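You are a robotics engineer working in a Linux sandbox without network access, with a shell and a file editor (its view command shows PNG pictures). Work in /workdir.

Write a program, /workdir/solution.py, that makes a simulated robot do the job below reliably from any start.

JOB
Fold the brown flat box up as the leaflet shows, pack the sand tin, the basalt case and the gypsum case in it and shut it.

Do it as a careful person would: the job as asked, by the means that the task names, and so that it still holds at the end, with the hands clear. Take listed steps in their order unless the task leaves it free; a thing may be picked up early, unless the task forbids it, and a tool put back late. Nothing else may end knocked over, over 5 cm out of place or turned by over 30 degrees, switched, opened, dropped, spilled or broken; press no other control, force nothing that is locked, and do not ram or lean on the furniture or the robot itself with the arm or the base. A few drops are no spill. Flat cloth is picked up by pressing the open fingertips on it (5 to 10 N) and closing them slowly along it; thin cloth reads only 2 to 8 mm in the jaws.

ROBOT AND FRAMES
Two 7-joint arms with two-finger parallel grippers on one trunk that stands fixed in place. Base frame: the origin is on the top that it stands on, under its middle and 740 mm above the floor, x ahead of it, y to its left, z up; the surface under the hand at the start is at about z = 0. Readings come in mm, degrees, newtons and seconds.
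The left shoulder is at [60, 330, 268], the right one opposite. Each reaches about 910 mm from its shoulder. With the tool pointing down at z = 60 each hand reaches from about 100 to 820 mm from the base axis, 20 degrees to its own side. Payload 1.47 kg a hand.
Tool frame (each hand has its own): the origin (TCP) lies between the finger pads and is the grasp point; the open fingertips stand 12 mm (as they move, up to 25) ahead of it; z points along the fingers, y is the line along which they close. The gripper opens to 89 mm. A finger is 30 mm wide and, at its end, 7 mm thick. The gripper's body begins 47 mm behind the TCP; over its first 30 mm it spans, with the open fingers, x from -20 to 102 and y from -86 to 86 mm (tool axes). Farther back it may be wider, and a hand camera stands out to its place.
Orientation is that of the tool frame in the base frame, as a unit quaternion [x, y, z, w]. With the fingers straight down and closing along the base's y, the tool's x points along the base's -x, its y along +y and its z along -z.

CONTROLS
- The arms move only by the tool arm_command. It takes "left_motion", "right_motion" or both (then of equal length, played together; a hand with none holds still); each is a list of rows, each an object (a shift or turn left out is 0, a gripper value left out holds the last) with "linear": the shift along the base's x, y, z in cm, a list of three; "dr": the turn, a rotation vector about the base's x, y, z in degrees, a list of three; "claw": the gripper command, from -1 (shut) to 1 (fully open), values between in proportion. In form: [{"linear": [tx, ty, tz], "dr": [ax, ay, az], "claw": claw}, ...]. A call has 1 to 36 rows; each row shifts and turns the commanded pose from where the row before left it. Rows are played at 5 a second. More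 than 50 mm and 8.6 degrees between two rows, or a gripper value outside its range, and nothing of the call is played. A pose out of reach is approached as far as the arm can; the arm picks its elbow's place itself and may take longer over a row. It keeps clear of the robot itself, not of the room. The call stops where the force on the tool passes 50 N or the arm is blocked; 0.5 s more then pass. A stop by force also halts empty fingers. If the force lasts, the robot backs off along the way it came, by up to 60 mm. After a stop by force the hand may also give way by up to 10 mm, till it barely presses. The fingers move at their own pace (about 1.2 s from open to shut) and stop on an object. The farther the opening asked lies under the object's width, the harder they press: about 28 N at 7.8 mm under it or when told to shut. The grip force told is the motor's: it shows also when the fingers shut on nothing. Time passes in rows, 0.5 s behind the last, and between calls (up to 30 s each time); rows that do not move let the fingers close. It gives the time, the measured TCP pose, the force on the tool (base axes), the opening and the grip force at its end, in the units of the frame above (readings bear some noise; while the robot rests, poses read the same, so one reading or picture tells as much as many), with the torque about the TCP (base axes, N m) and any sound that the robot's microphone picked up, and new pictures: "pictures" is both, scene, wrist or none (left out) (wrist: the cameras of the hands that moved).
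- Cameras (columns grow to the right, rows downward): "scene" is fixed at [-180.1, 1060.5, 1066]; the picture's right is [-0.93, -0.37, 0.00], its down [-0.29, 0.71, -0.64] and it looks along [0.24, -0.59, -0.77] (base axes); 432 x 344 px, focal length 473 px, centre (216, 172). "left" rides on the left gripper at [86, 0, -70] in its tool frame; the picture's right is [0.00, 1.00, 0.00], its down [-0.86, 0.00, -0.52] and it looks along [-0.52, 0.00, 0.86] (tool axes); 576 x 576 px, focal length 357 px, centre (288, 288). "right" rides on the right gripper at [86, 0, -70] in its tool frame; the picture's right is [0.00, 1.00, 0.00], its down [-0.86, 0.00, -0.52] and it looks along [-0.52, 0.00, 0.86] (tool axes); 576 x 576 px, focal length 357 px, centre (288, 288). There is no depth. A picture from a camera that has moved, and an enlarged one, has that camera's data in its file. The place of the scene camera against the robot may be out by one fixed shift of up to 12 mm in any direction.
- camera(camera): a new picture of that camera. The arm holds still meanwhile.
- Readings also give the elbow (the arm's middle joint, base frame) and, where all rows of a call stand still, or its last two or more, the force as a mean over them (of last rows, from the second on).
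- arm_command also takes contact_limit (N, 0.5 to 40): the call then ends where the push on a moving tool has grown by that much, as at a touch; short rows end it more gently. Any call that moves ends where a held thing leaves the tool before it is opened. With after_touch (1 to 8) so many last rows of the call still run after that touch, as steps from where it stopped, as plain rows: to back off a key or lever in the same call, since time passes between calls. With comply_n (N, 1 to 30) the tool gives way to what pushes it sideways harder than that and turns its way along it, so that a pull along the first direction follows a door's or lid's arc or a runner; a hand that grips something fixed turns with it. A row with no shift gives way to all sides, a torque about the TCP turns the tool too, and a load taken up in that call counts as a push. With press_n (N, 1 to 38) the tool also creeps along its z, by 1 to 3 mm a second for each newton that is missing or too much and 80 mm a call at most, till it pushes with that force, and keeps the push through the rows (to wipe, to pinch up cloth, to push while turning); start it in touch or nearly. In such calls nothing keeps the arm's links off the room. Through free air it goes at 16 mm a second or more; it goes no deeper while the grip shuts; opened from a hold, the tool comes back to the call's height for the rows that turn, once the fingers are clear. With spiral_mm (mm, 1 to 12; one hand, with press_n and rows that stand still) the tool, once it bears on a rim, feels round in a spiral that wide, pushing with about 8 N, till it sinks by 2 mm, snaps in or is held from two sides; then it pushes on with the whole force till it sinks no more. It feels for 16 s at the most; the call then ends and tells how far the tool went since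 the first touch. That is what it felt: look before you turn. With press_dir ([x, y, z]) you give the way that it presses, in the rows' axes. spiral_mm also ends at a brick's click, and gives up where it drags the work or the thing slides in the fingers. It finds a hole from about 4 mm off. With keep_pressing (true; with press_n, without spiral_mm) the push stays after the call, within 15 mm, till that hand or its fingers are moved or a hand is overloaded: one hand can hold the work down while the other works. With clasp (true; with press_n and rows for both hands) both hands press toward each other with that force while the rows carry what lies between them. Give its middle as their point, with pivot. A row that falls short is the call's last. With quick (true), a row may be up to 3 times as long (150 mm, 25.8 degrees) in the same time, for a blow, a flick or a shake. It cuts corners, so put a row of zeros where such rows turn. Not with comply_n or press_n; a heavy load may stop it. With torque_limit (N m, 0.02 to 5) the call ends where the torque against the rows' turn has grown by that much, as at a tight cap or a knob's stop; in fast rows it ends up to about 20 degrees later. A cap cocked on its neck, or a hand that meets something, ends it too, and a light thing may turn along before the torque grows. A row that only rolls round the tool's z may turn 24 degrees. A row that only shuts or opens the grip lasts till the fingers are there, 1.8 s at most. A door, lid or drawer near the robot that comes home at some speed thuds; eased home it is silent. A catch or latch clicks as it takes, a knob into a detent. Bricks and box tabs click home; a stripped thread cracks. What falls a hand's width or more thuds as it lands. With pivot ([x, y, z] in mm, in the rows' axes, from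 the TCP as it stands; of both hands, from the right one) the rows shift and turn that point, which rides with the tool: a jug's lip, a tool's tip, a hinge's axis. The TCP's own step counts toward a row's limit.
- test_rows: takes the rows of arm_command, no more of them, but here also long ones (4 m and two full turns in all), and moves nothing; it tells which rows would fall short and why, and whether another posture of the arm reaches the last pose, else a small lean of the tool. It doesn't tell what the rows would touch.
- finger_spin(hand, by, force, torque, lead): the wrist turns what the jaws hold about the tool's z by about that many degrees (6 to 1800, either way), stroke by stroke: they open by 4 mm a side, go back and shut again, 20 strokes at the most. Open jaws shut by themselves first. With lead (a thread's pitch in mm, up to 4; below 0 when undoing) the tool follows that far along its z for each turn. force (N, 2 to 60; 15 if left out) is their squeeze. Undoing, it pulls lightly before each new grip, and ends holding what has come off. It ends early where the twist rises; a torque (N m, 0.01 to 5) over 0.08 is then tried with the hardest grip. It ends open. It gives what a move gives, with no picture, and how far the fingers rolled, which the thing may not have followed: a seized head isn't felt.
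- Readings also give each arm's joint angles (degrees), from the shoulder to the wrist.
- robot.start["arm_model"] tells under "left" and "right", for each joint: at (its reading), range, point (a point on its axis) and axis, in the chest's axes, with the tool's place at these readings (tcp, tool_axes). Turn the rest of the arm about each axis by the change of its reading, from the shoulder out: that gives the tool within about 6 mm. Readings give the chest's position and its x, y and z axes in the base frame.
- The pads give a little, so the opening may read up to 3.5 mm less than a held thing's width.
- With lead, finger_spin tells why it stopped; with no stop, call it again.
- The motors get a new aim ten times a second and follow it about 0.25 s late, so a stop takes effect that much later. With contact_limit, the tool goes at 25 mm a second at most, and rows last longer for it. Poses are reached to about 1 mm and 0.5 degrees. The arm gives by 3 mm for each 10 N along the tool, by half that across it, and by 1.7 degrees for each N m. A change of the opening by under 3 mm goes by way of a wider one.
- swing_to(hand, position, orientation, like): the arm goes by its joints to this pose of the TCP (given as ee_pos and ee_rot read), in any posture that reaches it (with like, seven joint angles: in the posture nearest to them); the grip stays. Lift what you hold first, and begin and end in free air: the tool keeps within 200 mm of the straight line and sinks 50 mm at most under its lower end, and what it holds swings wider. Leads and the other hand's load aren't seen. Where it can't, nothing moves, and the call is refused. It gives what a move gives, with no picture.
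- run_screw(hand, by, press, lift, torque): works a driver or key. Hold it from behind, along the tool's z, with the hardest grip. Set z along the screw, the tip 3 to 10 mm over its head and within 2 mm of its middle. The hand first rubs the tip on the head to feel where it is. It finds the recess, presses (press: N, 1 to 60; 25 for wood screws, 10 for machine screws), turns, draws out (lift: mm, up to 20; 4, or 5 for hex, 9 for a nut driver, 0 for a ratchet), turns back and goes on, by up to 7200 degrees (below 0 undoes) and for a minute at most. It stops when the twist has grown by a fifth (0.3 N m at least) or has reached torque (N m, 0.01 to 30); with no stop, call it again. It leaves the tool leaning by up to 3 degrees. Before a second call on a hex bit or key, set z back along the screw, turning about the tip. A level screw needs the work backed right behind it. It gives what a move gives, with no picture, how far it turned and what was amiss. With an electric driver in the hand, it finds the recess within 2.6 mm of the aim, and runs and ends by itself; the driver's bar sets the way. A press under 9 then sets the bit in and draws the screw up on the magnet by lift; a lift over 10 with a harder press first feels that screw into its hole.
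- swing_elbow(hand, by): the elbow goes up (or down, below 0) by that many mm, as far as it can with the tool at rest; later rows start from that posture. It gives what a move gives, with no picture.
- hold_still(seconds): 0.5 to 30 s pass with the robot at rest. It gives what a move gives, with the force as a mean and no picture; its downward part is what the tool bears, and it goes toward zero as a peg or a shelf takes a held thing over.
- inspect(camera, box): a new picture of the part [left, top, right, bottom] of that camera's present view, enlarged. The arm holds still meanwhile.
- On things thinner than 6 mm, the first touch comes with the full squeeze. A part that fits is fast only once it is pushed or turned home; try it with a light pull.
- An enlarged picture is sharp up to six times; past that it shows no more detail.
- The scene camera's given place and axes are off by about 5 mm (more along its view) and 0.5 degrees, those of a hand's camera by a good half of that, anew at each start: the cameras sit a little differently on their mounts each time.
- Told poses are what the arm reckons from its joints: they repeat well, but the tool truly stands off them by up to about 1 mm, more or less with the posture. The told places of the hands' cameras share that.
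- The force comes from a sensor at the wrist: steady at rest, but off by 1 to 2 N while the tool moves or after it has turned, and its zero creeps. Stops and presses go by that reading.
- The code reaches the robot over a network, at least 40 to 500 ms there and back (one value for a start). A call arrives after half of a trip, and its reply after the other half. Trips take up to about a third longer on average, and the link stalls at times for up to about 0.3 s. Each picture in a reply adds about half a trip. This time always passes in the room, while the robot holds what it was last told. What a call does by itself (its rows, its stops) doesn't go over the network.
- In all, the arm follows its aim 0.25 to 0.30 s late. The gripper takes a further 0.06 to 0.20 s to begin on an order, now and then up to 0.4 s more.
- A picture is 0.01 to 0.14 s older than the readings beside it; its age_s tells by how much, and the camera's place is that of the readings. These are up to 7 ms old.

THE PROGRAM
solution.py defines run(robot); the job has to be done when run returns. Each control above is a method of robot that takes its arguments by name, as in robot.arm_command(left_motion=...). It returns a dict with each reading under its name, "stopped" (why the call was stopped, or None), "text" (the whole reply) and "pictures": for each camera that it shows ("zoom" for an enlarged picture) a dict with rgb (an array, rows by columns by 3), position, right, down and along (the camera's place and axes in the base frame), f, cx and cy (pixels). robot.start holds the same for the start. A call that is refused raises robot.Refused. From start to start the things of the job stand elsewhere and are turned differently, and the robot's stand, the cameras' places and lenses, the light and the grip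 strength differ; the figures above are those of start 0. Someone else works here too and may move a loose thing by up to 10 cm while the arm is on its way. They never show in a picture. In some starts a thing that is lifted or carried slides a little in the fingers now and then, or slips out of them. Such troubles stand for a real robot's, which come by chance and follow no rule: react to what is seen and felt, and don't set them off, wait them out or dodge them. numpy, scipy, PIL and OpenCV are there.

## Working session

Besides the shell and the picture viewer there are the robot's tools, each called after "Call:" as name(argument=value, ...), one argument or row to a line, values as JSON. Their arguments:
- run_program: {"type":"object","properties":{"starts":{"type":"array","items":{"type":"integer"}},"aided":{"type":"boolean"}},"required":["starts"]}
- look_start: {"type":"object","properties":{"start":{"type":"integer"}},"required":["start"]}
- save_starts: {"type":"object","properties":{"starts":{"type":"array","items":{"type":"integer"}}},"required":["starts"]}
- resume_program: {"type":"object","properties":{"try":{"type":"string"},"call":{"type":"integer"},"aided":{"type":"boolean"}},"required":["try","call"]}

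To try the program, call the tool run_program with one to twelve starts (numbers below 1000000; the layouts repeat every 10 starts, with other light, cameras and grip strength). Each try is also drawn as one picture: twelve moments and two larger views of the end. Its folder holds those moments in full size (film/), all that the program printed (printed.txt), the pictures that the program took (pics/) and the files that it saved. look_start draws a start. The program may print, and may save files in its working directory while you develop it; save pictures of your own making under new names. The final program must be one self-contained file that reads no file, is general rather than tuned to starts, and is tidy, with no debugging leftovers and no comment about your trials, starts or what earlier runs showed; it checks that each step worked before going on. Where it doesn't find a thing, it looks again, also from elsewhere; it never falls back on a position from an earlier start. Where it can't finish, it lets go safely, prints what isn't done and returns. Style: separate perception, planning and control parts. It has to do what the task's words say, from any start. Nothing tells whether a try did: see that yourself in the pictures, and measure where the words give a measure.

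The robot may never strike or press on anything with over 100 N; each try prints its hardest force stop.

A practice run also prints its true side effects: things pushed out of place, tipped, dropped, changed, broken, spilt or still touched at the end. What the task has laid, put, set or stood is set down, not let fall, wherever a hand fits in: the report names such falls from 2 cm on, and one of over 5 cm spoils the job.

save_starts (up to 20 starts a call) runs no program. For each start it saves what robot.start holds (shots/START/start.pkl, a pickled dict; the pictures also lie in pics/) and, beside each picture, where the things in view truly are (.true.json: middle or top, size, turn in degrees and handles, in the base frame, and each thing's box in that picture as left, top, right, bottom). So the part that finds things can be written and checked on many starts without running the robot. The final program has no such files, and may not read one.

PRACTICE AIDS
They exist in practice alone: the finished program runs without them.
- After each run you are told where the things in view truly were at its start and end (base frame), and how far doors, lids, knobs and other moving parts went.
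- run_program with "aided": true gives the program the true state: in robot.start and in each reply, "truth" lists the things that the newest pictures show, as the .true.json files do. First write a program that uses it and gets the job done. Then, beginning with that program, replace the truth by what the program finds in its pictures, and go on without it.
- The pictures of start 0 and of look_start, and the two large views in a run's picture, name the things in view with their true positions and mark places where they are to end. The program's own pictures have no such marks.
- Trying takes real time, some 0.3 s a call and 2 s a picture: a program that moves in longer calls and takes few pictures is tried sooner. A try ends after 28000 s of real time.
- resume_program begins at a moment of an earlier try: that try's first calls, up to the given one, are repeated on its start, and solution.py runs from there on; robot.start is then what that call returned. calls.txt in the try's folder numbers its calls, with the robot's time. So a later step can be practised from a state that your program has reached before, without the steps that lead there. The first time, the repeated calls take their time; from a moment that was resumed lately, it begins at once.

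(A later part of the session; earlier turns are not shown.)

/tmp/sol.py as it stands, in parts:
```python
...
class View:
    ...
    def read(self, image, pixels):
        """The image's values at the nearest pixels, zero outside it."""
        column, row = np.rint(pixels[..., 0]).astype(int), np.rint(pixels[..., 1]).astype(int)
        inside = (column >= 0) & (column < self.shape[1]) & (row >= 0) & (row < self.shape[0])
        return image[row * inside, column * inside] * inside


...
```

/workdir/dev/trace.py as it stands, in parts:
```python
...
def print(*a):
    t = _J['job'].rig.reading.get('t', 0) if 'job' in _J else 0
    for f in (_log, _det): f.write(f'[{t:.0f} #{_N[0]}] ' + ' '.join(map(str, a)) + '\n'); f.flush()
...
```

```bash
cd /workdir && cat src/50_control.py
```

```text
# ======================================================================
# Control
# ======================================================================

class Rig:
    """Plays poses on the two arms, and keeps what was last ordered and read."""

    def __init__(self, robot, room):
        self.robot, self.room, self.reading = robot, room, robot.start
        self.aims = {hand: self.pose(hand) for hand in HANDS}
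        self.clicks = 0
        self.working, self.laden = HANDS[0], None
        self.trails = {hand: collections.deque(maxlen=8) for hand in HANDS}

    def pose(self, hand):
        return Pose(np.array(self.reading[f"{hand}_ee_pos"], float),
                    Rotation.from_quat(self.reading[f"{hand}_ee_rot"]).as_matrix(), self.reading[f"{hand}_finger_gap"])

    def force(self, hand):
        return np.array(self.reading[f"{hand}_force"], float)

    def joints(self, hand):
        return self.reading[f"{hand}_joint angles"]

    def posture(self, hand):
        arm = self.room.arms[hand]
        posture, wound = arm.posture(self.pose(hand)), -arm.sign * self.joints(hand)[6]
        posture[3] = np.clip(wound + wrap(posture[3] - wound), -TURN_LIMIT, TURN_LIMIT)
        return posture

    def aim_at_readings(self, hands):
        self.aims.update({hand: self.pose(hand) for hand in hands})

    def note(self, reading):
        self.reading = reading
        self.clicks += reading["text"].count("click")
        if "left the tool" in reading["text"]:
            self.laden = None

    def wait(self, seconds):
        self.note(self.robot.hold_still(seconds=seconds))

    def rows_for(self, paths, step, swing):
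        """Rows through the poses, aimed past each by as much as the arm gives under its push."""
        give = {hand: self.room.arms[hand].give(self.joints(hand)) for hand in paths}
        rows = {hand: [] for hand in paths}
        for k in range(max(map(len, paths.values()), default=0)):
            legs = {}
            for hand, path in paths.items():
                pose, last = path[min(k, len(path) - 1)], self.aims[hand]
                self.aims[hand] = pose.moved(give[hand] @ pose.push)
                legs[hand] = self.aims[hand].p - last.p, turn_between(last.axes, pose.axes), pose.gap
            count = int(max(max(norm(shift) / step, norm(roll) / swing) for shift, roll, _ in legs.values()) - 0.02) + 1
            for hand, (shift, roll, gap) in legs.items():
                row = {"linear": (shift / count / 10).tolist(), "dr": (roll / count).tolist()}
                if gap is not None:
                    row["claw"] = float(np.clip(2 * gap / WIDE_OPEN - 1, -1, 1))
                rows[hand] += [row] * count
        return rows

    def play(self, paths, step=46.0, swing=7.8, rest=0):
        """Takes each hand through its poses, by at most so many mm and degrees a row, then rests for some rows."""
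        rows = {hand: own + [{"linear": [0, 0, 0]}] * rest for hand, own in self.rows_for(paths, step, swing).items()}
        for first in range(0, max(map(len, rows.values()), default=0), 36):
            self.note(self.robot.arm_command(**{f"{hand}_motion": rows[hand][first:first + 36] for hand in rows}))
            self.check(paths)

    def check(self, hands):
        for hand in hands:
            if f"{hand} hand out of reach" in self.reading["text"]:
                self.room.shun(hand, self.pose(hand))
                raise Setback(f"the {hand} hand falls short")
        if self.reading["stopped"]:
            raise Setback(self.reading["stopped"])

    def lower(self, hand, depth):
        """Lowers the hand by so much, or till it touches; tells by how much it stays short."""
        level, count = self.pose(hand).p[2] - depth, int(min(depth / 4, 35)) + 1
        rows = [{"linear": [0, 0, -depth / count / 10]}] * count
        self.note(self.robot.arm_command(**{f"{hand}_motion": rows}, contact_limit=6))
        self.aim_at_readings([hand])
        return self.pose(hand).p[2] - level

    def swing(self, hand, pose, joints):
        self.note(self.robot.swing_to(hand=hand, position=pose.p.tolist(), like=list(joints),
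                                      orientation=Rotation.from_matrix(pose.axes).as_quat().tolist()))
        self.check([hand])

    def swing_round(self, hand, goal):
        """Goes to the posture in arcs that stay near their chords."""
        arm, start = self.room.arms[hand], self.posture(hand)
        for posture in np.linspace(start, goal, int(abs(goal[0] - start[0]) / 75) + 2)[1:]:
            try:
                self.swing(hand, arm.pose(posture), arm.joints(posture))
            except self.robot.Refused:
                self.room.shun(hand, arm.pose(posture).opened(self.pose(hand).gap))
                raise
        self.trails[hand].append(goal)

    def straighten(self, hand):
        """Brings an elbow that has drifted aside back up, in steps so small that the hand stays in place."""
        pose, joints = self.pose(hand), self.joints(hand)
        with contextlib.suppress(self.robot.Refused):
            for like in np.linspace(joints, self.room.arms[hand].joints(self.posture(hand)), int(abs(joints[2]) / 22) + 1)[1:]:
                self.swing(hand, pose, like.tolist())

    def travel(self, goals, clutter):
        """Takes the hands through free air to their goals; going by the joints keeps the elbows up."""
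        self.aim_at_readings(HANDS)
        self.play({hand: [self.pose(hand).opened(goal.gap)] for hand, goal in goals.items()
                   if goal.gap is not None and goal.gap < self.pose(hand).gap - 3})
        for hand in HANDS:
            self.straighten(hand)
        arms = self.room.arms
        router = Router(self.room, clutter, {hand: self.pose(hand).gap for hand in HANDS}, self.laden, self.trails)
        for hand, posture in router.swings({hand: self.posture(hand) for hand in HANDS},
                                           {hand: arms[hand].posture(goals[hand]) for hand in HANDS}):
            self.swing_round(hand, posture)
        self.aim_at_readings(HANDS)
        self.play({hand: [goal.opened(None), goal] for hand, goal in goals.items()})

    def let_go(self):
        """Ends whatever the hands were doing: a sample is set down, and the fingers open and rise."""
        self.wait(0.5)
        if self.laden:
            self.lower(self.laden, max(self.pose(self.laden).p[2] - 25, 1))
        self.laden = None
        for hand in (self.working, other(self.working)):
            here = self.pose(hand)
            risen = here.at_height(max(HOVER + 25, min(here.p[2] + 50, 400))).opened(None)
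            inward = (self.room.arms[hand].shoulder - here.p) * [1, 1, 0]
            self.attempt(hand, here.opened(here.gap + 14 if here.gap > 2 else None), rest=2)
            if not self.attempt(hand, risen):
                self.attempt(hand, risen.moved(50 * inward / norm(inward)).at_height(self.pose(hand).p[2] + 20))
                self.attempt(hand, self.pose(hand).at_height(risen.p[2]).opened(None))

    def attempt(self, hand, pose, rest=0):
        self.aim_at_readings([hand])
        try:
            self.play({hand: [pose]}, step=10, rest=rest)
        except (Setback, self.robot.Refused):
            return False
        return True


class Handwork:
    """What the hands do with a thing; poses and forces are in that thing's frame."""

    def __init__(self, rig, place, hand):
        self.rig, self.place, self.hand = rig, place, hand
        rig.working = hand

    def move(self, *poses, helper=(), **pace):
        paths = {self.hand: poses, other(self.hand): helper}
        self.rig.play({hand: list(map(self.place.pose, path)) for hand, path in paths.items() if path}, **pace)

    def position(self):
        return self.place.local(self.rig.pose(self.hand).p)

    def force(self):
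        return self.rig.force(self.hand) @ self.place.axes

    def gap(self):
        return self.rig.pose(self.hand).gap

    def pick_up(self, grasp, width):
        self.move(grasp.moved(55 * UP), step=20)
        if self.rig.lower(self.hand, 55) > 4:
            raise Setback("the fingers came down on something")
        self.move(grasp.opened(width - 9), rest=3)
        if abs(self.gap() - width) > 5:
            raise Setback("the fingers have no proper hold on the sample")
        self.rig.laden = self.hand
        self.move(grasp.at_height(HOVER).opened(None), step=15)
        self.check_hold(width)

    def check_hold(self, width):
        if self.gap() < width - 6:
            self.rig.laden = None
            raise Setback("the sample has slipped out")

    def set_down(self, grasp, width, level):
        self.check_hold(width)
        if self.rig.lower(self.hand, self.position()[2] - grasp.p[2] - level + 0.5) > 12:
            raise Setback("the sample does not come down")
        self.rig.play({self.hand: [self.rig.pose(self.hand).opened(width + 14)]}, rest=1)
        self.rig.laden = None
        self.move(grasp.at_height(HOVER).opened(None), step=15)

    def drag(self, spot, route):
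        """Pulls the flat blank along under the shut fingers, which slip on it a little."""
        self.move(spot.moved(3 * UP), step=8)
        self.move(spot.pushing(-9 * UP), step=1.5)
        shifts = [1.15 * self.place.local(vec(x, y)) for x, y, _ in route]
        self.move(*(spot.moved(shift).pushing(3.4 * (shift - last) / max(norm(shift - last), 1e-6) - 9 * UP)
                    for last, shift in zip(shifts, shifts[1:])), step=5)
        self.move(spot.moved(shifts[-1] + 2 * UP), spot.moved(shifts[-1]).at_height(HOVER), step=15)

    def grip_wall(self, grip):
        self.move(grip, step=6)
        self.move(grip.opened(0), rest=2)
        if not 1 < self.gap() < 14:
            raise Setback("the fingers have no proper hold on the wall")

    def carry(self, grip, route):
        """Slides the box along by one of its walls."""
        self.grip_wall(grip)
        self.rig.play({self.hand: [Place(*place).pose(grip.opened(0).moved(UP)) for place in route]}, step=20, rest=1)
        self.place = Place(*route[-1])
        self.move(grip.opened(24), rest=2)
        self.move(grip.at_height(HOVER).opened(None), step=15)


class Folding(Handwork):
    """One step of the leaflet, with a working and a helping hand."""

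    def __init__(self, rig, box, step, casting):
        super().__init__(rig, box.place, casting.hand)
        self.angles, self.step, self.worker, self.helper = box.angles, step, casting.worker, casting.helper

    def perform(self):
        getattr(self, self.step.kind)()

    @contextlib.contextmanager
    def held_down(self, force):
        hover, spot = self.helper.poses
        hold = spot.pushing(-force * UP)
        self.move(helper=[spot.moved(3 * UP)], step=8)
        self.move(helper=[spot.moved(-UP), hold], step=1.7)
        yield hold
        self.move(helper=[spot, hover], step=15)

    def feel_table(self, peg, radius):
        """The peg, set to the height at which it touches the table just outside the panel."""
        self.move(peg.at(radius, 10, 1), step=10)
        self.move(peg.at(radius, 2.5, 1), step=3)
        unloaded = self.force()
        self.move(peg.at(radius, -1.4, 1), step=1.3)
        level = self.position()[2] - peg.at(radius, 2 * FINGER_HALF_WIDTH * sin(1), 1).p[2]
        if level > 1.6:
            raise Setback("the fingers came down on the card")
        return peg.shifted(upward=level if (self.force() - unloaded)[2] > 1.5 else -1.0), unloaded

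    def lift_edge(self, peg, width, hold, push=20.0):
        """Presses against the panel's free edge and lifts it by friction, so that the peg gets under it."""
        peg, unloaded = self.feel_table(peg, width + 6)
        braced = hold.pushing(hold.push + push / 2 * peg.out)
        for _ in range(3):
            self.move(peg.at(width + 5, 0.7, 1), peg.on_panel(width, 0, 1), step=2.5)
            radius = width
            for _ in range(7):
                self.move(peg.on_panel(radius, 0, 1, inward=0.6 * push), helper=[braced], step=2.5)
                advance = (self.position() - peg.at(width, 0, 1).p) @ peg.out
                peg, missing = peg.shifted(outward=advance), 0.55 * push - (self.force() - unloaded) @ peg.out
                if missing < 3:
                    break
                if advance > -0.7:   # on the edge, but too lightly
                    radius = max(radius - 0.12 * missing, width - 2.5)
            self.move(peg.on_panel(radius, 0, 1, inward=0.8 * push),
                      *(peg.on_panel(radius, angle, 1, inward=push, around=CREASE_MOMENT / width * min(1, angle / 14))
                        for angle in (0, 3, 7, 12, 18, 24, 30, 37, 44, 50)))
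            lifted = norm(self.force() - unloaded) > 5
            self.move(peg.on_panel(width, 40, 1, inward=push / 4), peg.on_panel(width, 30, 1),
                      peg.on_panel(width + 4, 20, 1), peg.at(width + 5, 4, 1), helper=[hold], step=5)
            if lifted:
                return peg
        raise Setback(f"the edge of the {self.step.panel} does not come up")

    def stand_up(self, peg, width, slope):
        """Slides under a panel that lies at this slope or steeper, and pushes it upright."""
        overlaps = [slope, 65, 90], [width * sin(slope) - 4, 7, 11]
        self.move(peg.at(width + 4, 4), step=10)
        self.move(*(peg.on_panel(width, angle, overlap=np.interp(angle, *overlaps),
                                 around=CREASE_MOMENT / width * (angle > slope))
                    for angle in (slope, 35, 50, 65, 78, 90)), step=5)

    def raise_panel(self, farthest, seconds):
        """Bends the panel well past where it is to stay, as card springs back."""
        peg, width = self.worker.detail, PANELS[self.step.panel].width
        radius = width - 11
        with self.held_down(32) as hold:
            if self.angles[self.step.panel] < 20:
                peg = self.lift_edge(peg, width, hold)
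            self.stand_up(peg, width, 22)
            self.move(*(peg.on_panel(radius, angle, around=9.5) for angle in np.linspace(100, farthest, 6)), step=5)
            self.rig.wait(seconds)
            self.move(*(peg.on_panel(radius + 4, angle) for angle in np.linspace(farthest, 95, 4)),
                      peg.at(12, width), peg.at(12, 80), step=8)

    def raise_side(self):
        self.raise_panel(149, 20)

    def raise_wing(self):
        self.raise_panel(118, 0.5)   # left sprung, the wings hold the lid shut against the sides

    def raise_flap(self):
        self.raise_panel(150, 20)

    def nudge_side(self, peg):
        self.move(peg.at(22, 62, 0), step=20)
        self.move(peg.at(22, 38, 0), peg.on_panel(37, 96, 0, around=1), step=5, rest=2)
        self.move(peg.at(12, 38, 0), peg.at(12, 80, 0), step=10)

    def square_side(self):
        with self.held_down(25):
            self.nudge_side(self.worker.detail)

    def fold_ear(self):
        ear, peg = self.step.panel, self.worker.detail
        with self.held_down(25):
            self.move(ear_pose(ear, peg.heading, -42), step=7)
            self.move(*(ear_pose(ear, peg.heading, angle) for angle in np.linspace(-15, 172, 14)), step=10, rest=1)
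            self.move(*(ear_pose(ear, peg.heading, angle) for angle in np.linspace(172, 75, 6)),
                      ear_pose(ear, peg.heading, 75, 65), step=20)
            self.nudge_side(peg)

    def stand_front_wall(self, hold):
        """Leaves the peg against the inner wall with the front wall upright; tells at what height."""
        kink = self.angles["wall top"] + self.angles["inner wall"]
        if kink < 55:
            if self.angles["front wall"] + self.angles["inner wall"] < 20:
                self.lift_edge(Peg(vec(0, -146), vec(0, -1), -90), 50, hold, 18)
            self.stand_up(peg_for("front wall", 0), 97, 9)
            return 86
        way = [folded({"inner wall": vec(0, -182)[None]}, {**self.angles, "front wall": angle})[0]
               for angle in np.linspace(0, 90, 10)]
        self.move(*(jaw_pose(-90, min(v, -66), max(z, 56), 0, (2, -2)) for _, v, z in way), step=5)
        return way[-1][2]

    def roll_front(self):
        heading = self.worker.detail
        with self.held_down(32) as hold:
            height = self.stand_front_wall(hold)
            self.move(*(jaw_pose(-90, v, z, 0, force) for v, z, force in OVER_FRONT_WALL if z < height), step=2.5)
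            self.move(jaw_pose(heading, -63, 56, 0, (0, -3)), swing=5)
            self.move(*(jaw_pose(heading, -63, 56, gap, (0, -3)) for gap in np.linspace(0, 46, 12)), step=2.5)
            self.move(*(jaw_pose(heading, *knot) for knot in (
                (-63, 42, 46, (-1, -4)), (-65, 27, 42, (-3, -4)), (-67, 22, 38, (-3, -3)), (-69, 18, 34, (-2, -2)),
                (-70, 14, 30, (0, -1)), (-69, 6, 30))), step=2.5)
            self.lock_inner_wall(heading)

    def lock_inner_wall(self, heading):
        """Pinches the inner wall against the outer one, then presses its tabs down into their slots."""
        def astride(v, z, gap, lean=0):
            return tip_at(vec(0, v, z), leaning(down(heading), vec(0, -1), lean), 22).opened(gap)

        self.move(astride(-85, 6, 26), astride(-86, 6, 0), step=2, rest=3)
        for lean in (4, 8, 12):
            self.move(astride(-88, 6.5, 0, lean), step=2, swing=2, rest=2)
            self.move(astride(-90, 6.5, 0), step=2, swing=2, rest=1)
            if self.gap() < 13:
                break
        pinched = 6 < self.gap() < 13
        self.move(astride(-90, 6.5, 30), rest=2)
        self.move(astride(-90, 68, 30), step=10)
        if not pinched:
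            raise Setback("the inner wall does not go in")
        top = astride(FRONT_MIDDLE, WALL_HEIGHT + 1, 0)
        self.move(top.moved(16 * UP), rest=3)
        for force in (16, 26):
            self.move(top.pushing(-force * UP), step=2.5, rest=2)
            if self.rig.clicks >= TABS:
                break
        self.move(top, top.at_height(HOVER), step=12)

    def lift_by_flap(self, u, heading):
        """Bends the back wall's crease so far that the lid stays off the table."""
        self.move(flap_pose(u, heading, 0, 14, 30).at_height(HOVER + 15))
        self.grip_wall(flap_pose(u, heading, 0, 14, 30))
        self.move(*(flap_pose(u, heading, angle, 14, 0) for angle in np.linspace(0, 42, 9)), step=10, rest=3)
        self.move(*(flap_pose(u, heading, angle, 14, 0) for angle in np.linspace(42, 8, 6)), step=12)
        self.move(flap_pose(u, heading, 8, 14, 30), rest=2)
        self.move(flap_pose(u, heading, 8, 55, 30), step=10)
        self.move(peg_for("back wall", u).at(248, 110, 3))

    def raise_back(self):
        """Gets under the lid and pushes it over with the back wall."""
        holder, grip = Handwork(self.rig, self.place, other(self.hand)), self.helper.poses[1].moved(-4 * UP)
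        holder.grip_wall(grip)
        self.rig.working = self.hand
        u, heading = self.worker.detail
        if folded({"lid": OUTLINES["lid"]}, self.angles)[:, 2].max() < 22:
            self.lift_by_flap(u, heading)
        peg = peg_for("back wall", u)
        self.move(peg.at(244, 15, 3), step=15)
        self.move(peg.at(240, 5, 3), *(peg.on_panel(230, *knot, around=1.2) for knot in UNDER_LID), step=7)
        self.move(*(lid_peg(u).on_panel(150, angle, 0, around=1.3) for angle in (100, 110, 120, 125)), step=8)
        self.rig.wait(15)
        self.move(*(lid_peg(u).on_panel(150, angle, 0) for angle in (110, 90, 75, 60)), peg.at(90, 260, 0), step=12)
        holder.move(grip.opened(24), rest=2)
        holder.move(grip.at_height(HOVER).opened(None), step=15)

    def tuck_wings(self):
        """Both hands press the wings in and lower the lid by them until they are between the sides."""
        def both(knots, step, rise=0):
            paths = [[wing_pose(side, stance.detail, *knot).moved(rise * UP) for knot in knots]
                     for side, stance in ((1, self.worker), (-1, self.helper))]
            self.move(*paths[0], helper=paths[1], step=step)

        start = self.angles["back wall"], self.angles["lid"]
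        both([(*start, 120)], 15)
        both([(*start, 89, 4), (*start, 89, 12)], 3)
        both([(*angles, 89, 12) for angles in np.linspace(start, (90, max(25, start[1])), 6)], 6)
        both([(90, lid, 89, 12, 5) for lid in np.linspace(max(25, start[1]) + 7, 73, 6)], 4)
        self.rig.wait(10)
        both([(90, 73, 100, 0, 5)], 3)
        both([(90, 73, 104, 0, 5)], 20, rise=50)

    def press_shut(self):
        """One hand presses the lid down while the other guides its flap in behind the front wall."""
        (peg, radius), guide = self.worker.detail, self.helper.detail

        def on_lid(angle, force=2.5):
            return peg.on_panel(radius, angle, 0, around=force * 115 / radius)

        unloaded = self.force()
        self.move(on_lid(150), on_lid(160), step=5)
        self.move(helper=[guide.at(120, 71, GUIDE_LEAN), guide.at(102, 61, GUIDE_LEAN)], step=6)
        for reach in (81.5, 78.5, 75.5):
            self.move(on_lid(164), step=5)
            self.move(helper=[guide.at(reach, 61, GUIDE_LEAN)], step=3)
            self.move(on_lid(170.5, 3), step=3)
            if (self.force() - unloaded)[2] < 8:
                break
        else:
            raise Setback("the flap has caught on the front wall")
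        self.move(helper=[guide.at(112, 63, GUIDE_LEAN), self.helper.poses[0]], step=20)
        self.move(*(on_lid(angle, 4) for angle in (174, 177, 180, 181)), step=3)
        self.rig.wait(15)
        self.move(on_lid(175, 0), self.worker.poses[0], step=6)
```

```bash
cd /workdir && ls runs/059_start151 runs/059_start152 | head -40; wc -l runs/059_start151/*.txt; cat dev/x0.py dev/x3.py
```

```text
runs/059_start151:
calls.txt
detail.txt
film
film.png
log.txt
pics
printed.txt
solution.py
state.jsonl

runs/059_start152:
calls.txt
detail.txt
film
film.png
log.txt
pics
printed.txt
solution.py
state.jsonl
  927 runs/059_start151/calls.txt
  850 runs/059_start151/detail.txt
  105 runs/059_start151/log.txt
    0 runs/059_start151/printed.txt
 1882 total
Job.MOST_SETBACKS=10; Job.MOST_TRIES=4; Job.MOST_ACTIONS=56
Job.MOST_SETBACKS=26; Job.MOST_TRIES=5; Job.MOST_ACTIONS=75
_F={'left':None,'done':set()}
_CALLS={'raise_side':(4,15,.35),'fold_ear':(3,7,.3),'roll_front':(10,21,1),'raise_wing':(4,15,.35),'raise_flap':(4,15,.5),'raise_back':(4,15,1),'tuck_wings':(2,5,1),'press_shut':(1,8,1)}
_perform=Folding.perform
def _perf(w):
    rng=_F.setdefault('rng',np.random.default_rng(int(abs(w.place.x*1e4))))
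    lo,hi,p=_CALLS.get(w.step.kind,(0,1,0))
    _F['left']=int(rng.integers(lo,hi)) if w.step not in _F['done'] and rng.random()<p else None
    _F['done'].add(w.step); _F['n']=_F['left']
    try: _perform(w)
    finally: _F['left']=None
Folding.perform=_perf
_play=Rig.play
def _pl(r,paths,**k):
    if _F['left'] is not None:
        _F['left']-=1
        if _F['left']<=0:
            _F['left']=None; s=_F['rng'].random(); _play(r,{h:p[:int(len(p)*s)+1] for h,p in paths.items()},**k)
            raise Setback(f"INJ {_F['n']}+{s:.1f}")
    _play(r,paths,**k)
Rig.play=_pl
```

```bash
cd /workdir && sed -n 70,105p runs/059_start151/log.txt | cut -c1-330
```

```text
[1449 #641] PICK_UP l [-101,675,90] 48 lean 0
[1469 #653] SET_DOWN l [169,-57,-8] 48 lean 0
[1482 #661] look [204,-100,-8] agree 0.98 err [-0.0,-0.3,0.0]
[1501 #667] CARRY l [-92,0] -> [228,-50,0]
[1520 #678] look [228,-51,0] agree 0.99 err [0.7,0.0,0.1] L=16(16)
[1534 #685] FOLD lower the lid with its wings inside l [137,194] h 0 helper [-137,194] h 180
[1549 #689] Setback: INJ 4+0.1
[1566 #699] look [239,-87,0] agree 0.98 err [0.6,-0.1,0.0] BW=36(37)
[1576 #704] CARRY l [-92,0] -> [228,-100,0]
[1592 #714] look [228,-100,0] agree 0.98 err [1.0,-0.1,0.2]
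[1604 #720] FOLD lower the lid with its wings inside r [137,194] h 0 helper [-137,194] h 180
[1655 #733] look [292,-67,-20] agree 0.97 err [-0.4,0.5,-0.1] BW=40(43) L=37(33) F=90(91) RS=89(91) basa [340,-45,-20] true [354.0, -50.0, 13.0]
[1667 #738] CARRY l [-92,0] -> [228,-50,0]
[1684 #748] look [228,-52,0] agree 0.98 err [-0.1,-0.9,0.3]
[1701 #754] FOLD lower the lid with its wings inside l [137,194] h 180 helper [-137,194] h 180
[1748 #766] look [231,-35,0] agree 0.97 err [0.0,0.1,0.4] BW=84(84) L=67(67) LW=87(90) RS=92(92) RW=87(90)
[1757 #773] FOLD shut the lid with its flap inside l [45,23] h 90 helper [30,-101] h -90
[1760 #774] Setback: INJ 1+0.3
[1774 #784] look [231,-35,0] agree 0.97 err [-0.1,0.1,0.3]
[1785 #791] FOLD shut the lid with its flap inside l [0,23] h 90 helper [30,-101] h -90
[1802 #802] Setback: the flap has caught on the front wall
[1817 #813] look [232,-33,0] agree 0.97 err [0.0,-0.5,0.1] BW=87(86) L=75(75)
[1825 #819] FOLD shut the lid with its flap inside l [0,-1] h 90 helper [60,-101] h -90
[1844 #830] Setback: the flap has caught on the front wall
[1859 #841] look [234,-33,2] agree 0.97 err [0.1,-0.4,-0.0]
[1869 #848] FOLD shut the lid with its flap inside l [45,23] h 90 helper [30,-101] h -90
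[1887 #859] Setback: the flap has caught on the front wall
[1902 #870] look [236,-31,2] agree 0.97 err [0.7,-0.4,0.1] basa [287,11,3] true [287.0, 6.0, 13.0]
[1912 #877] FOLD shut the lid with its flap inside l [0,23] h 90 helper [30,-101] h -90
[1930 #888] Setback: the flap has caught on the front wall
[1944 #899] look [236,-29,2] agree 0.98 err [0.3,0.3,-0.1] LW=87(88) basa [287,14,4] true [287.0, 8.0, 13.0]
[1953 #906]   confirm 0.81
[1953 #906] FOLD shut the lid with its flap inside l [45,-1] h 90 helper [0,-101] h -90
[1972 #917] Setback: the flap has caught on the front wall
[1985 #927] look [240,-30,1] agree 0.97 err [0.1,-0.5,0.1] RW=87(88) basa [292,12,2] true [292.0, 6.0, 13.0]
[1985 #927] END ['shut the lid with its flap inside'] cpu 241
```

View /workdir/runs/059_start151/film.png

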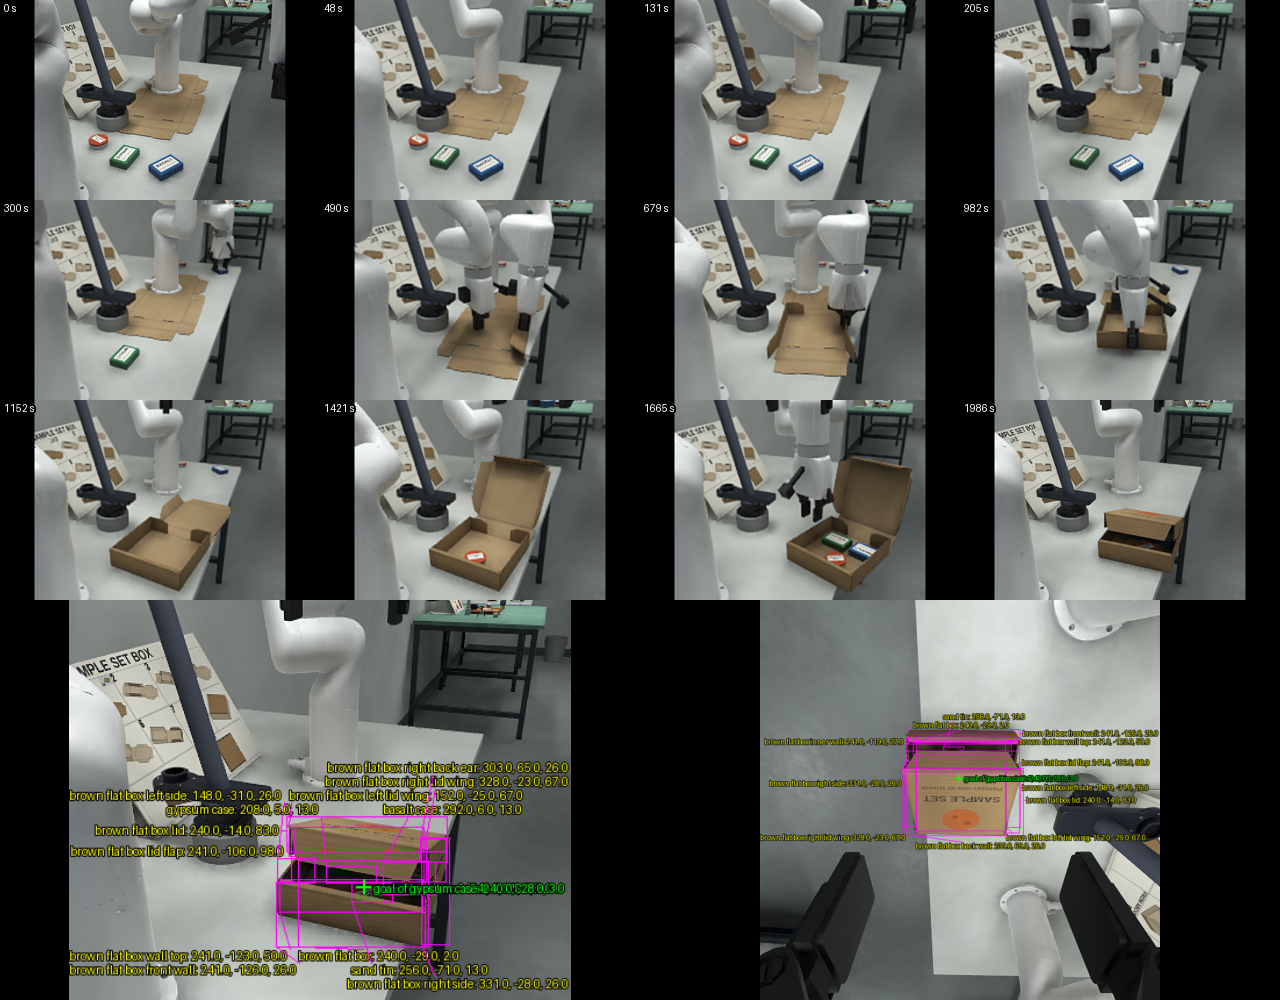

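```bash
cd /workdir && grep -nE "#(72[0-9]|73[0-3]|75[4-9]|76[0-6]|79[0-9]|80[0-5]|81[9]|82[0-9]|830)\]" runs/059_start151/detail.txt | cut -c1-250
```

```text
659:[1604 #720] FOLD lower the lid with its wings inside r [137,194] h 0 helper [-137,194] h 180
670:[1655 #733] look [292,-67,-20] agree 0.97 err [-0.4,0.5,-0.1] BW=40(43) L=37(33) F=90(91) RS=89(91) basa [340,-45,-20] true [354.0, -50.0, 13.0]
689:[1701 #754] FOLD lower the lid with its wings inside l [137,194] h 180 helper [-137,194] h 180
699:[1748 #766] look [231,-35,0] agree 0.97 err [0.0,0.1,0.4] BW=84(84) L=67(67) LW=87(90) RS=92(92) RW=87(90)
721:[1785 #791] FOLD shut the lid with its flap inside l [0,23] h 90 helper [30,-101] h -90
733:[1802 #802] Setback: the flap has caught on the front wall
747:[1825 #819] FOLD shut the lid with its flap inside l [0,-1] h 90 helper [60,-101] h -90
759:[1844 #830] Setback: the flap has caught on the front wall
```

```bash
cd /workdir && head -3 runs/059_start151/detail.txt | cut -c1-250; cat dev/trace.py | head -120
```

```text
   1 #1 swing l [505,343,249] q[75,65,-112,114,59,98,134]
   2 #2 swing l [505,343,249] q[85,42,-106,116,40,81,147]
   3 #3 swing l [505,343,249] q[85,43,-106,116,41,81,146]


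# ---- development trace (not part of the final program)
import json as _json, time as _time, traceback as _tb
_log = open('log.txt', 'a'); _det = open('detail.txt', 'a'); _J = {}; _T = {}; _N = [0]
def print(*a):
    t = _J['job'].rig.reading.get('t', 0) if 'job' in _J else 0
    for f in (_log, _det): f.write(f'[{t:.0f} #{_N[0]}] ' + ' '.join(map(str, a)) + '\n'); f.flush()
def _r(x, n=1): return str(np.round(np.asarray(x, float), n).tolist() if n else np.rint(x).astype(int).tolist()).replace(' ', '')
def _s(n): return ''.join(w[0] for w in n.split()).upper()
def _tname(n): return 'brown flat box ' + {'flap': 'lid flap'}.get(n, n.replace('wing', 'lid wing'))
class _Robot:
    def __init__(s, r): s._r = r; s.start = r.start; s.Refused = r.Refused
    def __getattr__(s, k):
        def call(**kw):
            _N[0] += 1
            try: r = getattr(s._r, k)(**kw)
            except s.Refused as e: print('  REFUSED', k, str(e)[:150]); raise
            for t in r.get('truth') or []: _T[t['name']] = t
            notes = [l for l in r['text'].split('\n') if not l.startswith(('t:', 'left_', 'right_', 'chest ', 'stops so far', 'left joints allow', 'right joints allow', 'hardest press'))]
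            if notes and k not in ('camera', 'inspect'): print('  NOTE', k, ' / '.join(notes)[:230])
            if k == 'swing_to': _det.write(f"   {r['t']:.0f} #{_N[0]} swing {kw['hand'][0]} {_r(kw['position'],0)} q{_r(r[kw['hand']+'_joint angles'],0)}\n")
            if k == 'arm_command':
                w = _J.get('work'); rig = _J['job'].rig; pl = w.place if w else Place(0, 0, 0)
                _det.write(f"   {r['t']:.0f} #{_N[0]} " + ' | '.join(f"{h[0]} {_r(pl.local(np.add(r[h+'_ee_pos'], Rotation.from_quat(r[h+'_ee_rot']).apply([0,0,tip_reach(r[h+'_finger_gap'])]))))} F{_r(np.array(r[h+'_force'])@pl.axes,0)} g{r[h+'_finger_gap']} q{_r(r[h+'_joint angles'],0)}" for h in HANDS if h + '_motion' in kw) + '\n')
            return r
        return call
def _true_place():
    b = _T['brown flat box']; P = []; Q = []; ys = [b['yaw']]
    for n, off in (('left side', 90), ('right side', -90), ('front wall', 180), ('back wall', 0)):
        t = _T.get('brown flat box ' + n)
        if t: ys.append(b['yaw'] + wrap(bearing(np.array(t['axis'])) - off - b['yaw']))
    return np.array([*b['centre'][:2], np.mean([y for y in ys if abs(y - b['yaw']) < 1.2])])
def _report(o, tag):
    b = o.box; out = f"{tag} {_r(b.place.array, 0)} agree {_J.get('agree', 0):.2f}"
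    if 'brown flat box' in _T:
        e = b.place.array - _true_place(); e[2] = wrap(e[2]); out += f' err {_r(e)}'
    shown = _J.setdefault('shown', {})
    for n, a in b.angles.items():
        t = _T.get(_tname(n), {}).get('now', a); old = shown.get(n, (0, 0))
        if abs(a - old[0]) > 2 or abs(t - old[1]) > 2: out += f' {_s(n)}={a:.0f}' + (f'({t:.0f})' if _T else ''); shown[n] = (a, t)
    for n, p in o.samples.items():
        if n in _T and norm(p.array[:2] - _T[n]['centre'][:2]) > 4: out += f" {n[:4]} {_r(p.array,0)} true {_T[n]['centre']}"
    print(out)
    so = lambda s: s and (s.normals.tolist(), s.offsets.tolist())
    with open('state.jsonl', 'a') as f:
        f.write(_json.dumps(dict(call=_N[0], mounts={h: m.tolist() for h, m in o.mounts.items()}, solids=[so(s) for s in o.room.solids], table=so(o.room.table), place=b.place.array.tolist(), angles={k: float(v) for k, v in b.angles.items()},
            samples={n: p.array.tolist() for n, p in o.samples.items()}, model=_J['model'], truth={n: _T[_tname(n)]['now'] for n in b.angles if _tname(n) in _T}, true_place=_true_place().tolist() if 'brown flat box' in _T else None)) + '\n')
def _wrap(cls, name, before=None, after=None):
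    f = getattr(cls, name)
    def g(self, *a, **k):
        if before: before(self, *a, **k)
        r = f(self, *a, **k)
        if after: after(self, r, *a)
        return r
    setattr(cls, name, g)
_agreement = agreement
def agreement(*a):
    _J['agree'] = _agreement(*a); return _J['agree']
_wrap(Observer, 'survey', after=lambda o, r: (_report(o, 'SURVEY'), print(' leaflet', [(_r(s.normals[0], 2), _r(s.offsets, 0)) for s in o.room.solids[1:]], 'table', _r(o.room.table.offsets, 0), {n[:3]: _r(p.array, 0) for n, p in o.samples.items()})))
_wrap(Observer, 'look', after=lambda o, r, *a: _report(o, 'look'))
_wrap(Observer, 'confirm_box', after=lambda o, r, *a: _J['agree'] < .85 and print(f"  confirm {_J['agree']:.2f}"))
_wrap(Handwork, '__init__', after=lambda w, r, *a: _J.update(work=w))
_wrap(Rig, 'travel', before=lambda *a, **k: _J.pop('work', None))
_wrap(Folding, 'perform', before=lambda w: print('FOLD', w.step.name, w.hand[0], _r(w.worker.poses[1].p[:2], 0), 'h', _r(bearing(w.worker.poses[1].axes[:, 0]), 0), 'helper', _r(w.helper.poses[1].p[:2], 0), 'h', _r(bearing(w.helper.poses[1].axes[:, 0]), 0)))
_wrap(Folding, 'lift_edge', after=lambda w, r, peg, *a: print('  felt', _r([(r.hinge - peg.hinge) @ peg.out, r.hinge[2]])))
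for _n in ('drag', 'carry'): _wrap(Handwork, _n, before=lambda w, p, route, _n=_n: print(_n.upper(), w.hand[0], _r(p.p[:2], 0), '->', _r(route[-1], 0)))
for _n in ('pick_up', 'set_down'): _wrap(Handwork, _n, before=lambda w, p, width, *a, _n=_n: print(_n.upper(), w.hand[0], _r(w.place.array, 0), width, 'lean', _r(np.degrees(np.arccos(min(1, -p.axes[2, 2]))), 0)))
_STATE = None
def run(robot):
    robot = _Robot(robot)
    if _STATE:
        _N[0] = _STATE['at']
        robot.start = {**robot.hold_still(seconds=0.5), 'arm_model': _STATE['model']}
    _J['model'] = robot.start['arm_model']
    job = _J['job'] = Job(robot)
    if _STATE:
        so = lambda s: s and Solid(*map(np.array, s)); o = job.seen
        job.room.solids, job.room.table = [so(s) for s in _STATE['solids']], so(_STATE['table'])
        o.mounts = {h: np.array(m) for h, m in _STATE['mounts'].items()}; o.box = Box(Place(*_STATE['place']), _STATE['angles'])
        o.samples = {n: Place(*p) for n, p in _STATE['samples'].items()}; job.planner = Planner(job.room, o.box.place.yaw)
    try:
        _main(job)
    except Exception:
        print('CRASH', _tb.format_exc()[-900:])
    print('END', job.undone(), 'cpu', round(_time.process_time()))
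def _main(job): job.work()
```

```bash
cd /workdir && sed -n '659,666p;689,696p;721,735p;747,760p' runs/059_start151/detail.txt | sed 's/ q\[[^]]*\]//g' | cut -c1-200; echo; for r in 059_start150 059_start154 057_start141 057_start143; do echo $r; n=$(grep -n "FOLD shut" runs/$r/detail.txt | tail -1 | cut -d: -f1); sed -n "$n,$((n+9))p" runs/$r/detail.txt | sed 's/ q\[[^]]*\]//g' | cut -c1-200; done; tail -1 runs/059_start151/state.jsonl | python3 -c "import sys,json; d=json.loads(sys.stdin.read()); print(d['truth'])"
```

```text
[1604 #720] FOLD lower the lid with its wings inside r [137,194] h 0 helper [-137,194] h 180
   1606 #721 l [-135.1,208.1,150.1] F[-2,0,-1] g0.0 | r [134.6,207.9,150.4] F[-2,-1,2] g0.0
   1610 #722 l [-101.8,208.2,149.6] F[-7,0,-1] g0.0 | r [99.0,208.9,148.9] F[4,-1,2] g0.0
   1618 #723 l [-102.6,20.2,169.0] F[-7,0,-1] g0.0 | r [96.8,21.6,166.9] F[3,-1,2] g0.0
   1626 #724 l [-100.6,-47.8,72.0] F[-6,0,-2] g0.0 | r [98.5,-48.5,71.7] F[3,-2,4] g0.0
   1638 #726 l [-116.5,-48.6,72.4] F[-2,0,-1] g0.0 | r [114.5,-49.9,72.0] F[-2,-1,2] g0.0
   1639 #727 l [-119.9,-48.8,122.4] F[-2,0,-1] g0.0 | r [117.4,-49.6,121.7] F[-2,-1,1] g0.0
   1646 #728 swing l [300,167,326]
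[1701 #754] FOLD lower the lid with its wings inside l [137,194] h 180 helper [-137,194] h 180
   1704 #755 l [134.0,148.9,173.1] F[-2,-1,-1] g0.0 | r [-135.2,148.3,173.3] F[0,-1,1] g0.0
   1707 #756 l [100.7,148.4,172.2] F[4,0,1] g0.0 | r [-99.8,147.7,172.9] F[-6,-2,-1] g0.0
   1714 #757 l [102.3,4.9,151.5] F[4,0,-1] g0.0 | r [-97.7,3.1,154.2] F[-8,-1,1] g0.0
   1720 #758 l [98.8,-47.9,71.7] F[0,-2,2] g0.0 | r [-98.8,-47.3,72.9] F[-2,-1,0] g0.0
   1733 #760 l [116.6,-45.6,71.9] F[-2,0,-1] g0.0 | r [-113.7,-47.2,72.5] F[0,-1,1] g0.0
   1734 #761 l [119.4,-45.8,122.2] F[-2,-1,-2] g0.0 | r [-117.6,-47.2,122.8] F[0,-1,1] g0.0
   1740 #762 swing l [229,81,380]
[1785 #791] FOLD shut the lid with its flap inside l [0,23] h 90 helper [30,-101] h -90
   1788 #792 l [0.1,28.0,81.3] F[0,0,2] g0.0
   1791 #793 r [30.0,-117.2,57.1] F[-2,-1,1] g0.0
   1792 #794 l [0.1,25.6,75.5] F[-1,-1,2] g0.0
   1794 #795 r [30.0,-96.7,57.6] F[-1,-2,1] g0.0
   1795 #796 l [0.3,24.4,71.6] F[-4,6,16] g0.0
   1796 #797 l [-0.4,26.4,74.3] F[-1,0,0] g0.0
   1797 #798 r [30.0,-93.2,57.5] F[-1,-2,2] g0.0
   1799 #799 l [0.4,23.6,71.8] F[-4,6,16] g0.0
   1800 #800 l [-0.3,25.9,74.7] F[-1,0,0] g0.0
   1801 #801 r [29.9,-90.2,57.8] F[-1,-2,2] g0.0
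   1802 #802 l [0.3,23.5,72.1] F[-5,7,17] g0.0
[1802 #802] Setback: the flap has caught on the front wall
   1805 #804 l [0.5,23.2,72.1] F[-4,6,16] g0.0
   1806 #805 l [0.1,24.5,114.6] F[-1,0,0] g0.0
[1825 #819] FOLD shut the lid with its flap inside l [0,-1] h 90 helper [60,-101] h -90
   1829 #820 l [-0.0,3.9,89.8] F[-1,0,1] g0.0
   1831 #821 r [61.1,-116.3,57.6] F[-1,-1,2] g0.0
   1832 #822 l [-0.3,2.3,82.5] F[0,-1,1] g0.0
   1834 #823 r [60.1,-96.4,56.9] F[-2,-2,1] g0.0
   1836 #824 l [0.8,-2.4,77.2] F[-4,7,17] g0.0
   1837 #825 l [0.3,2.2,81.5] F[-1,0,0] g0.0
   1838 #826 r [60.5,-93.4,57.1] F[-1,-2,2] g0.0
   1840 #827 l [0.8,-2.1,77.3] F[-4,7,17] g0.0
   1841 #828 l [-0.5,1.9,81.6] F[-1,0,0] g0.0
   1842 #829 r [60.3,-90.4,57.4] F[-1,-2,2] g0.0
   1844 #830 l [1.1,-2.6,77.5] F[-3,8,18] g0.0
[1844 #830] Setback: the flap has caught on the front wall
   1846 #832 l [1.1,-2.9,77.6] F[-3,8,17] g0.0

059_start150
[1845 #714] FOLD shut the lid with its flap inside r [0,23] h 90 helper [-30,-101] h -90
   1849 #715 r [0.7,27.9,80.8] F[0,0,0] g0.0
   1852 #716 l [-30.3,-116.4,57.5] F[-6,1,1] g0.0
   1853 #717 r [-0.1,25.4,75.5] F[0,0,2] g0.0
   1855 #718 l [-30.2,-95.4,57.0] F[-6,0,0] g0.0
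   1857 #719 r [0.1,23.3,65.7] F[-1,1,5] g0.0
   1858 #720 l [-30.4,-134.4,96.3] F[-6,1,1] g0.0
   1860 #721 r [0.6,22.5,48.6] F[0,1,6] g0.0
   1880 #723 r [-0.1,24.4,129.9] F[0,0,0] g0.0
   1882 #724 swing l [262,258,380]
059_start154
[1872 #764] FOLD shut the lid with its flap inside r [0,23] h 90 helper [-60,-101] h -90
   1877 #765 r [0.2,27.6,80.8] F[0,0,0] g0.0
   1879 #766 l [-59.7,-115.2,57.0] F[0,0,0] g0.0
   1880 #767 r [-0.1,25.5,75.8] F[-1,-1,3] g0.0
   1883 #768 l [-60.1,-95.5,56.5] F[-1,-1,0] g0.0
   1884 #769 r [0.1,23.4,66.6] F[1,1,6] g0.0
   1886 #770 l [-60.0,-134.1,96.0] F[0,0,0] g0.0
   1888 #771 r [0.5,22.6,49.1] F[0,0,6] g0.0
   1908 #773 r [-1.1,25.1,130.2] F[0,0,0] g0.0
   1910 #774 swing l [261,285,380]
057_start141
[1644 #657] FOLD shut the lid with its flap inside l [45,23] h 90 helper [50,-105] h -90
   1648 #658 l [44.8,28.1,82.0] F[-1,1,3] g0.0
   1651 #659 r [50.1,-116.7,56.1] F[-4,-3,-3] g0.0
   1652 #660 l [44.8,25.4,75.1] F[-2,1,3] g0.0
   1654 #661 r [49.6,-99.2,56.3] F[-4,-4,-3] g0.0
   1656 #662 l [45.2,23.7,67.2] F[0,0,4] g0.0
   1658 #663 r [49.6,-145.0,96.4] F[-4,-2,-4] g0.0
   1660 #664 l [44.7,22.8,48.9] F[0,0,5] g0.0
   1680 #666 l [45.4,25.0,130.6] F[-1,1,0] g0.0
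   1682 #667 swing l [276,-10,255]
057_start143
[1495 #587] FOLD shut the lid with its flap inside l [45,23] h 90 helper [50,-105] h -90
   1500 #588 l [44.0,28.3,82.2] F[1,0,2] g0.0
   1502 #589 r [50.1,-116.4,56.8] F[0,0,1] g0.0
   1504 #590 l [44.2,25.4,74.9] F[0,-1,2] g0.0
   1506 #591 r [49.4,-99.5,57.2] F[0,-1,1] g0.0
   1507 #592 l [44.5,23.5,66.9] F[1,-1,3] g0.0
   1509 #593 r [49.1,-145.4,96.4] F[0,0,1] g0.0
   1512 #594 l [43.7,22.9,49.1] F[1,-1,3] g0.0
   1532 #596 l [44.0,24.5,130.3] F[0,0,0] g0.0
   1533 #597 swing l [275,-10,255]
{'front wall': 89.5, 'wall top': 81.5, 'inner wall': 97.6, 'back wall': 85.0, 'lid': 73.5, 'flap': 90.6, 'left side': 89.5, 'left front ear': 89.6, 'left back ear': 89.2, 'left wing': 87.5, 'right side': 89.6, 'right front ear': 89.6, 'right back ear': 89.2, 'right wing': 87.5}
```

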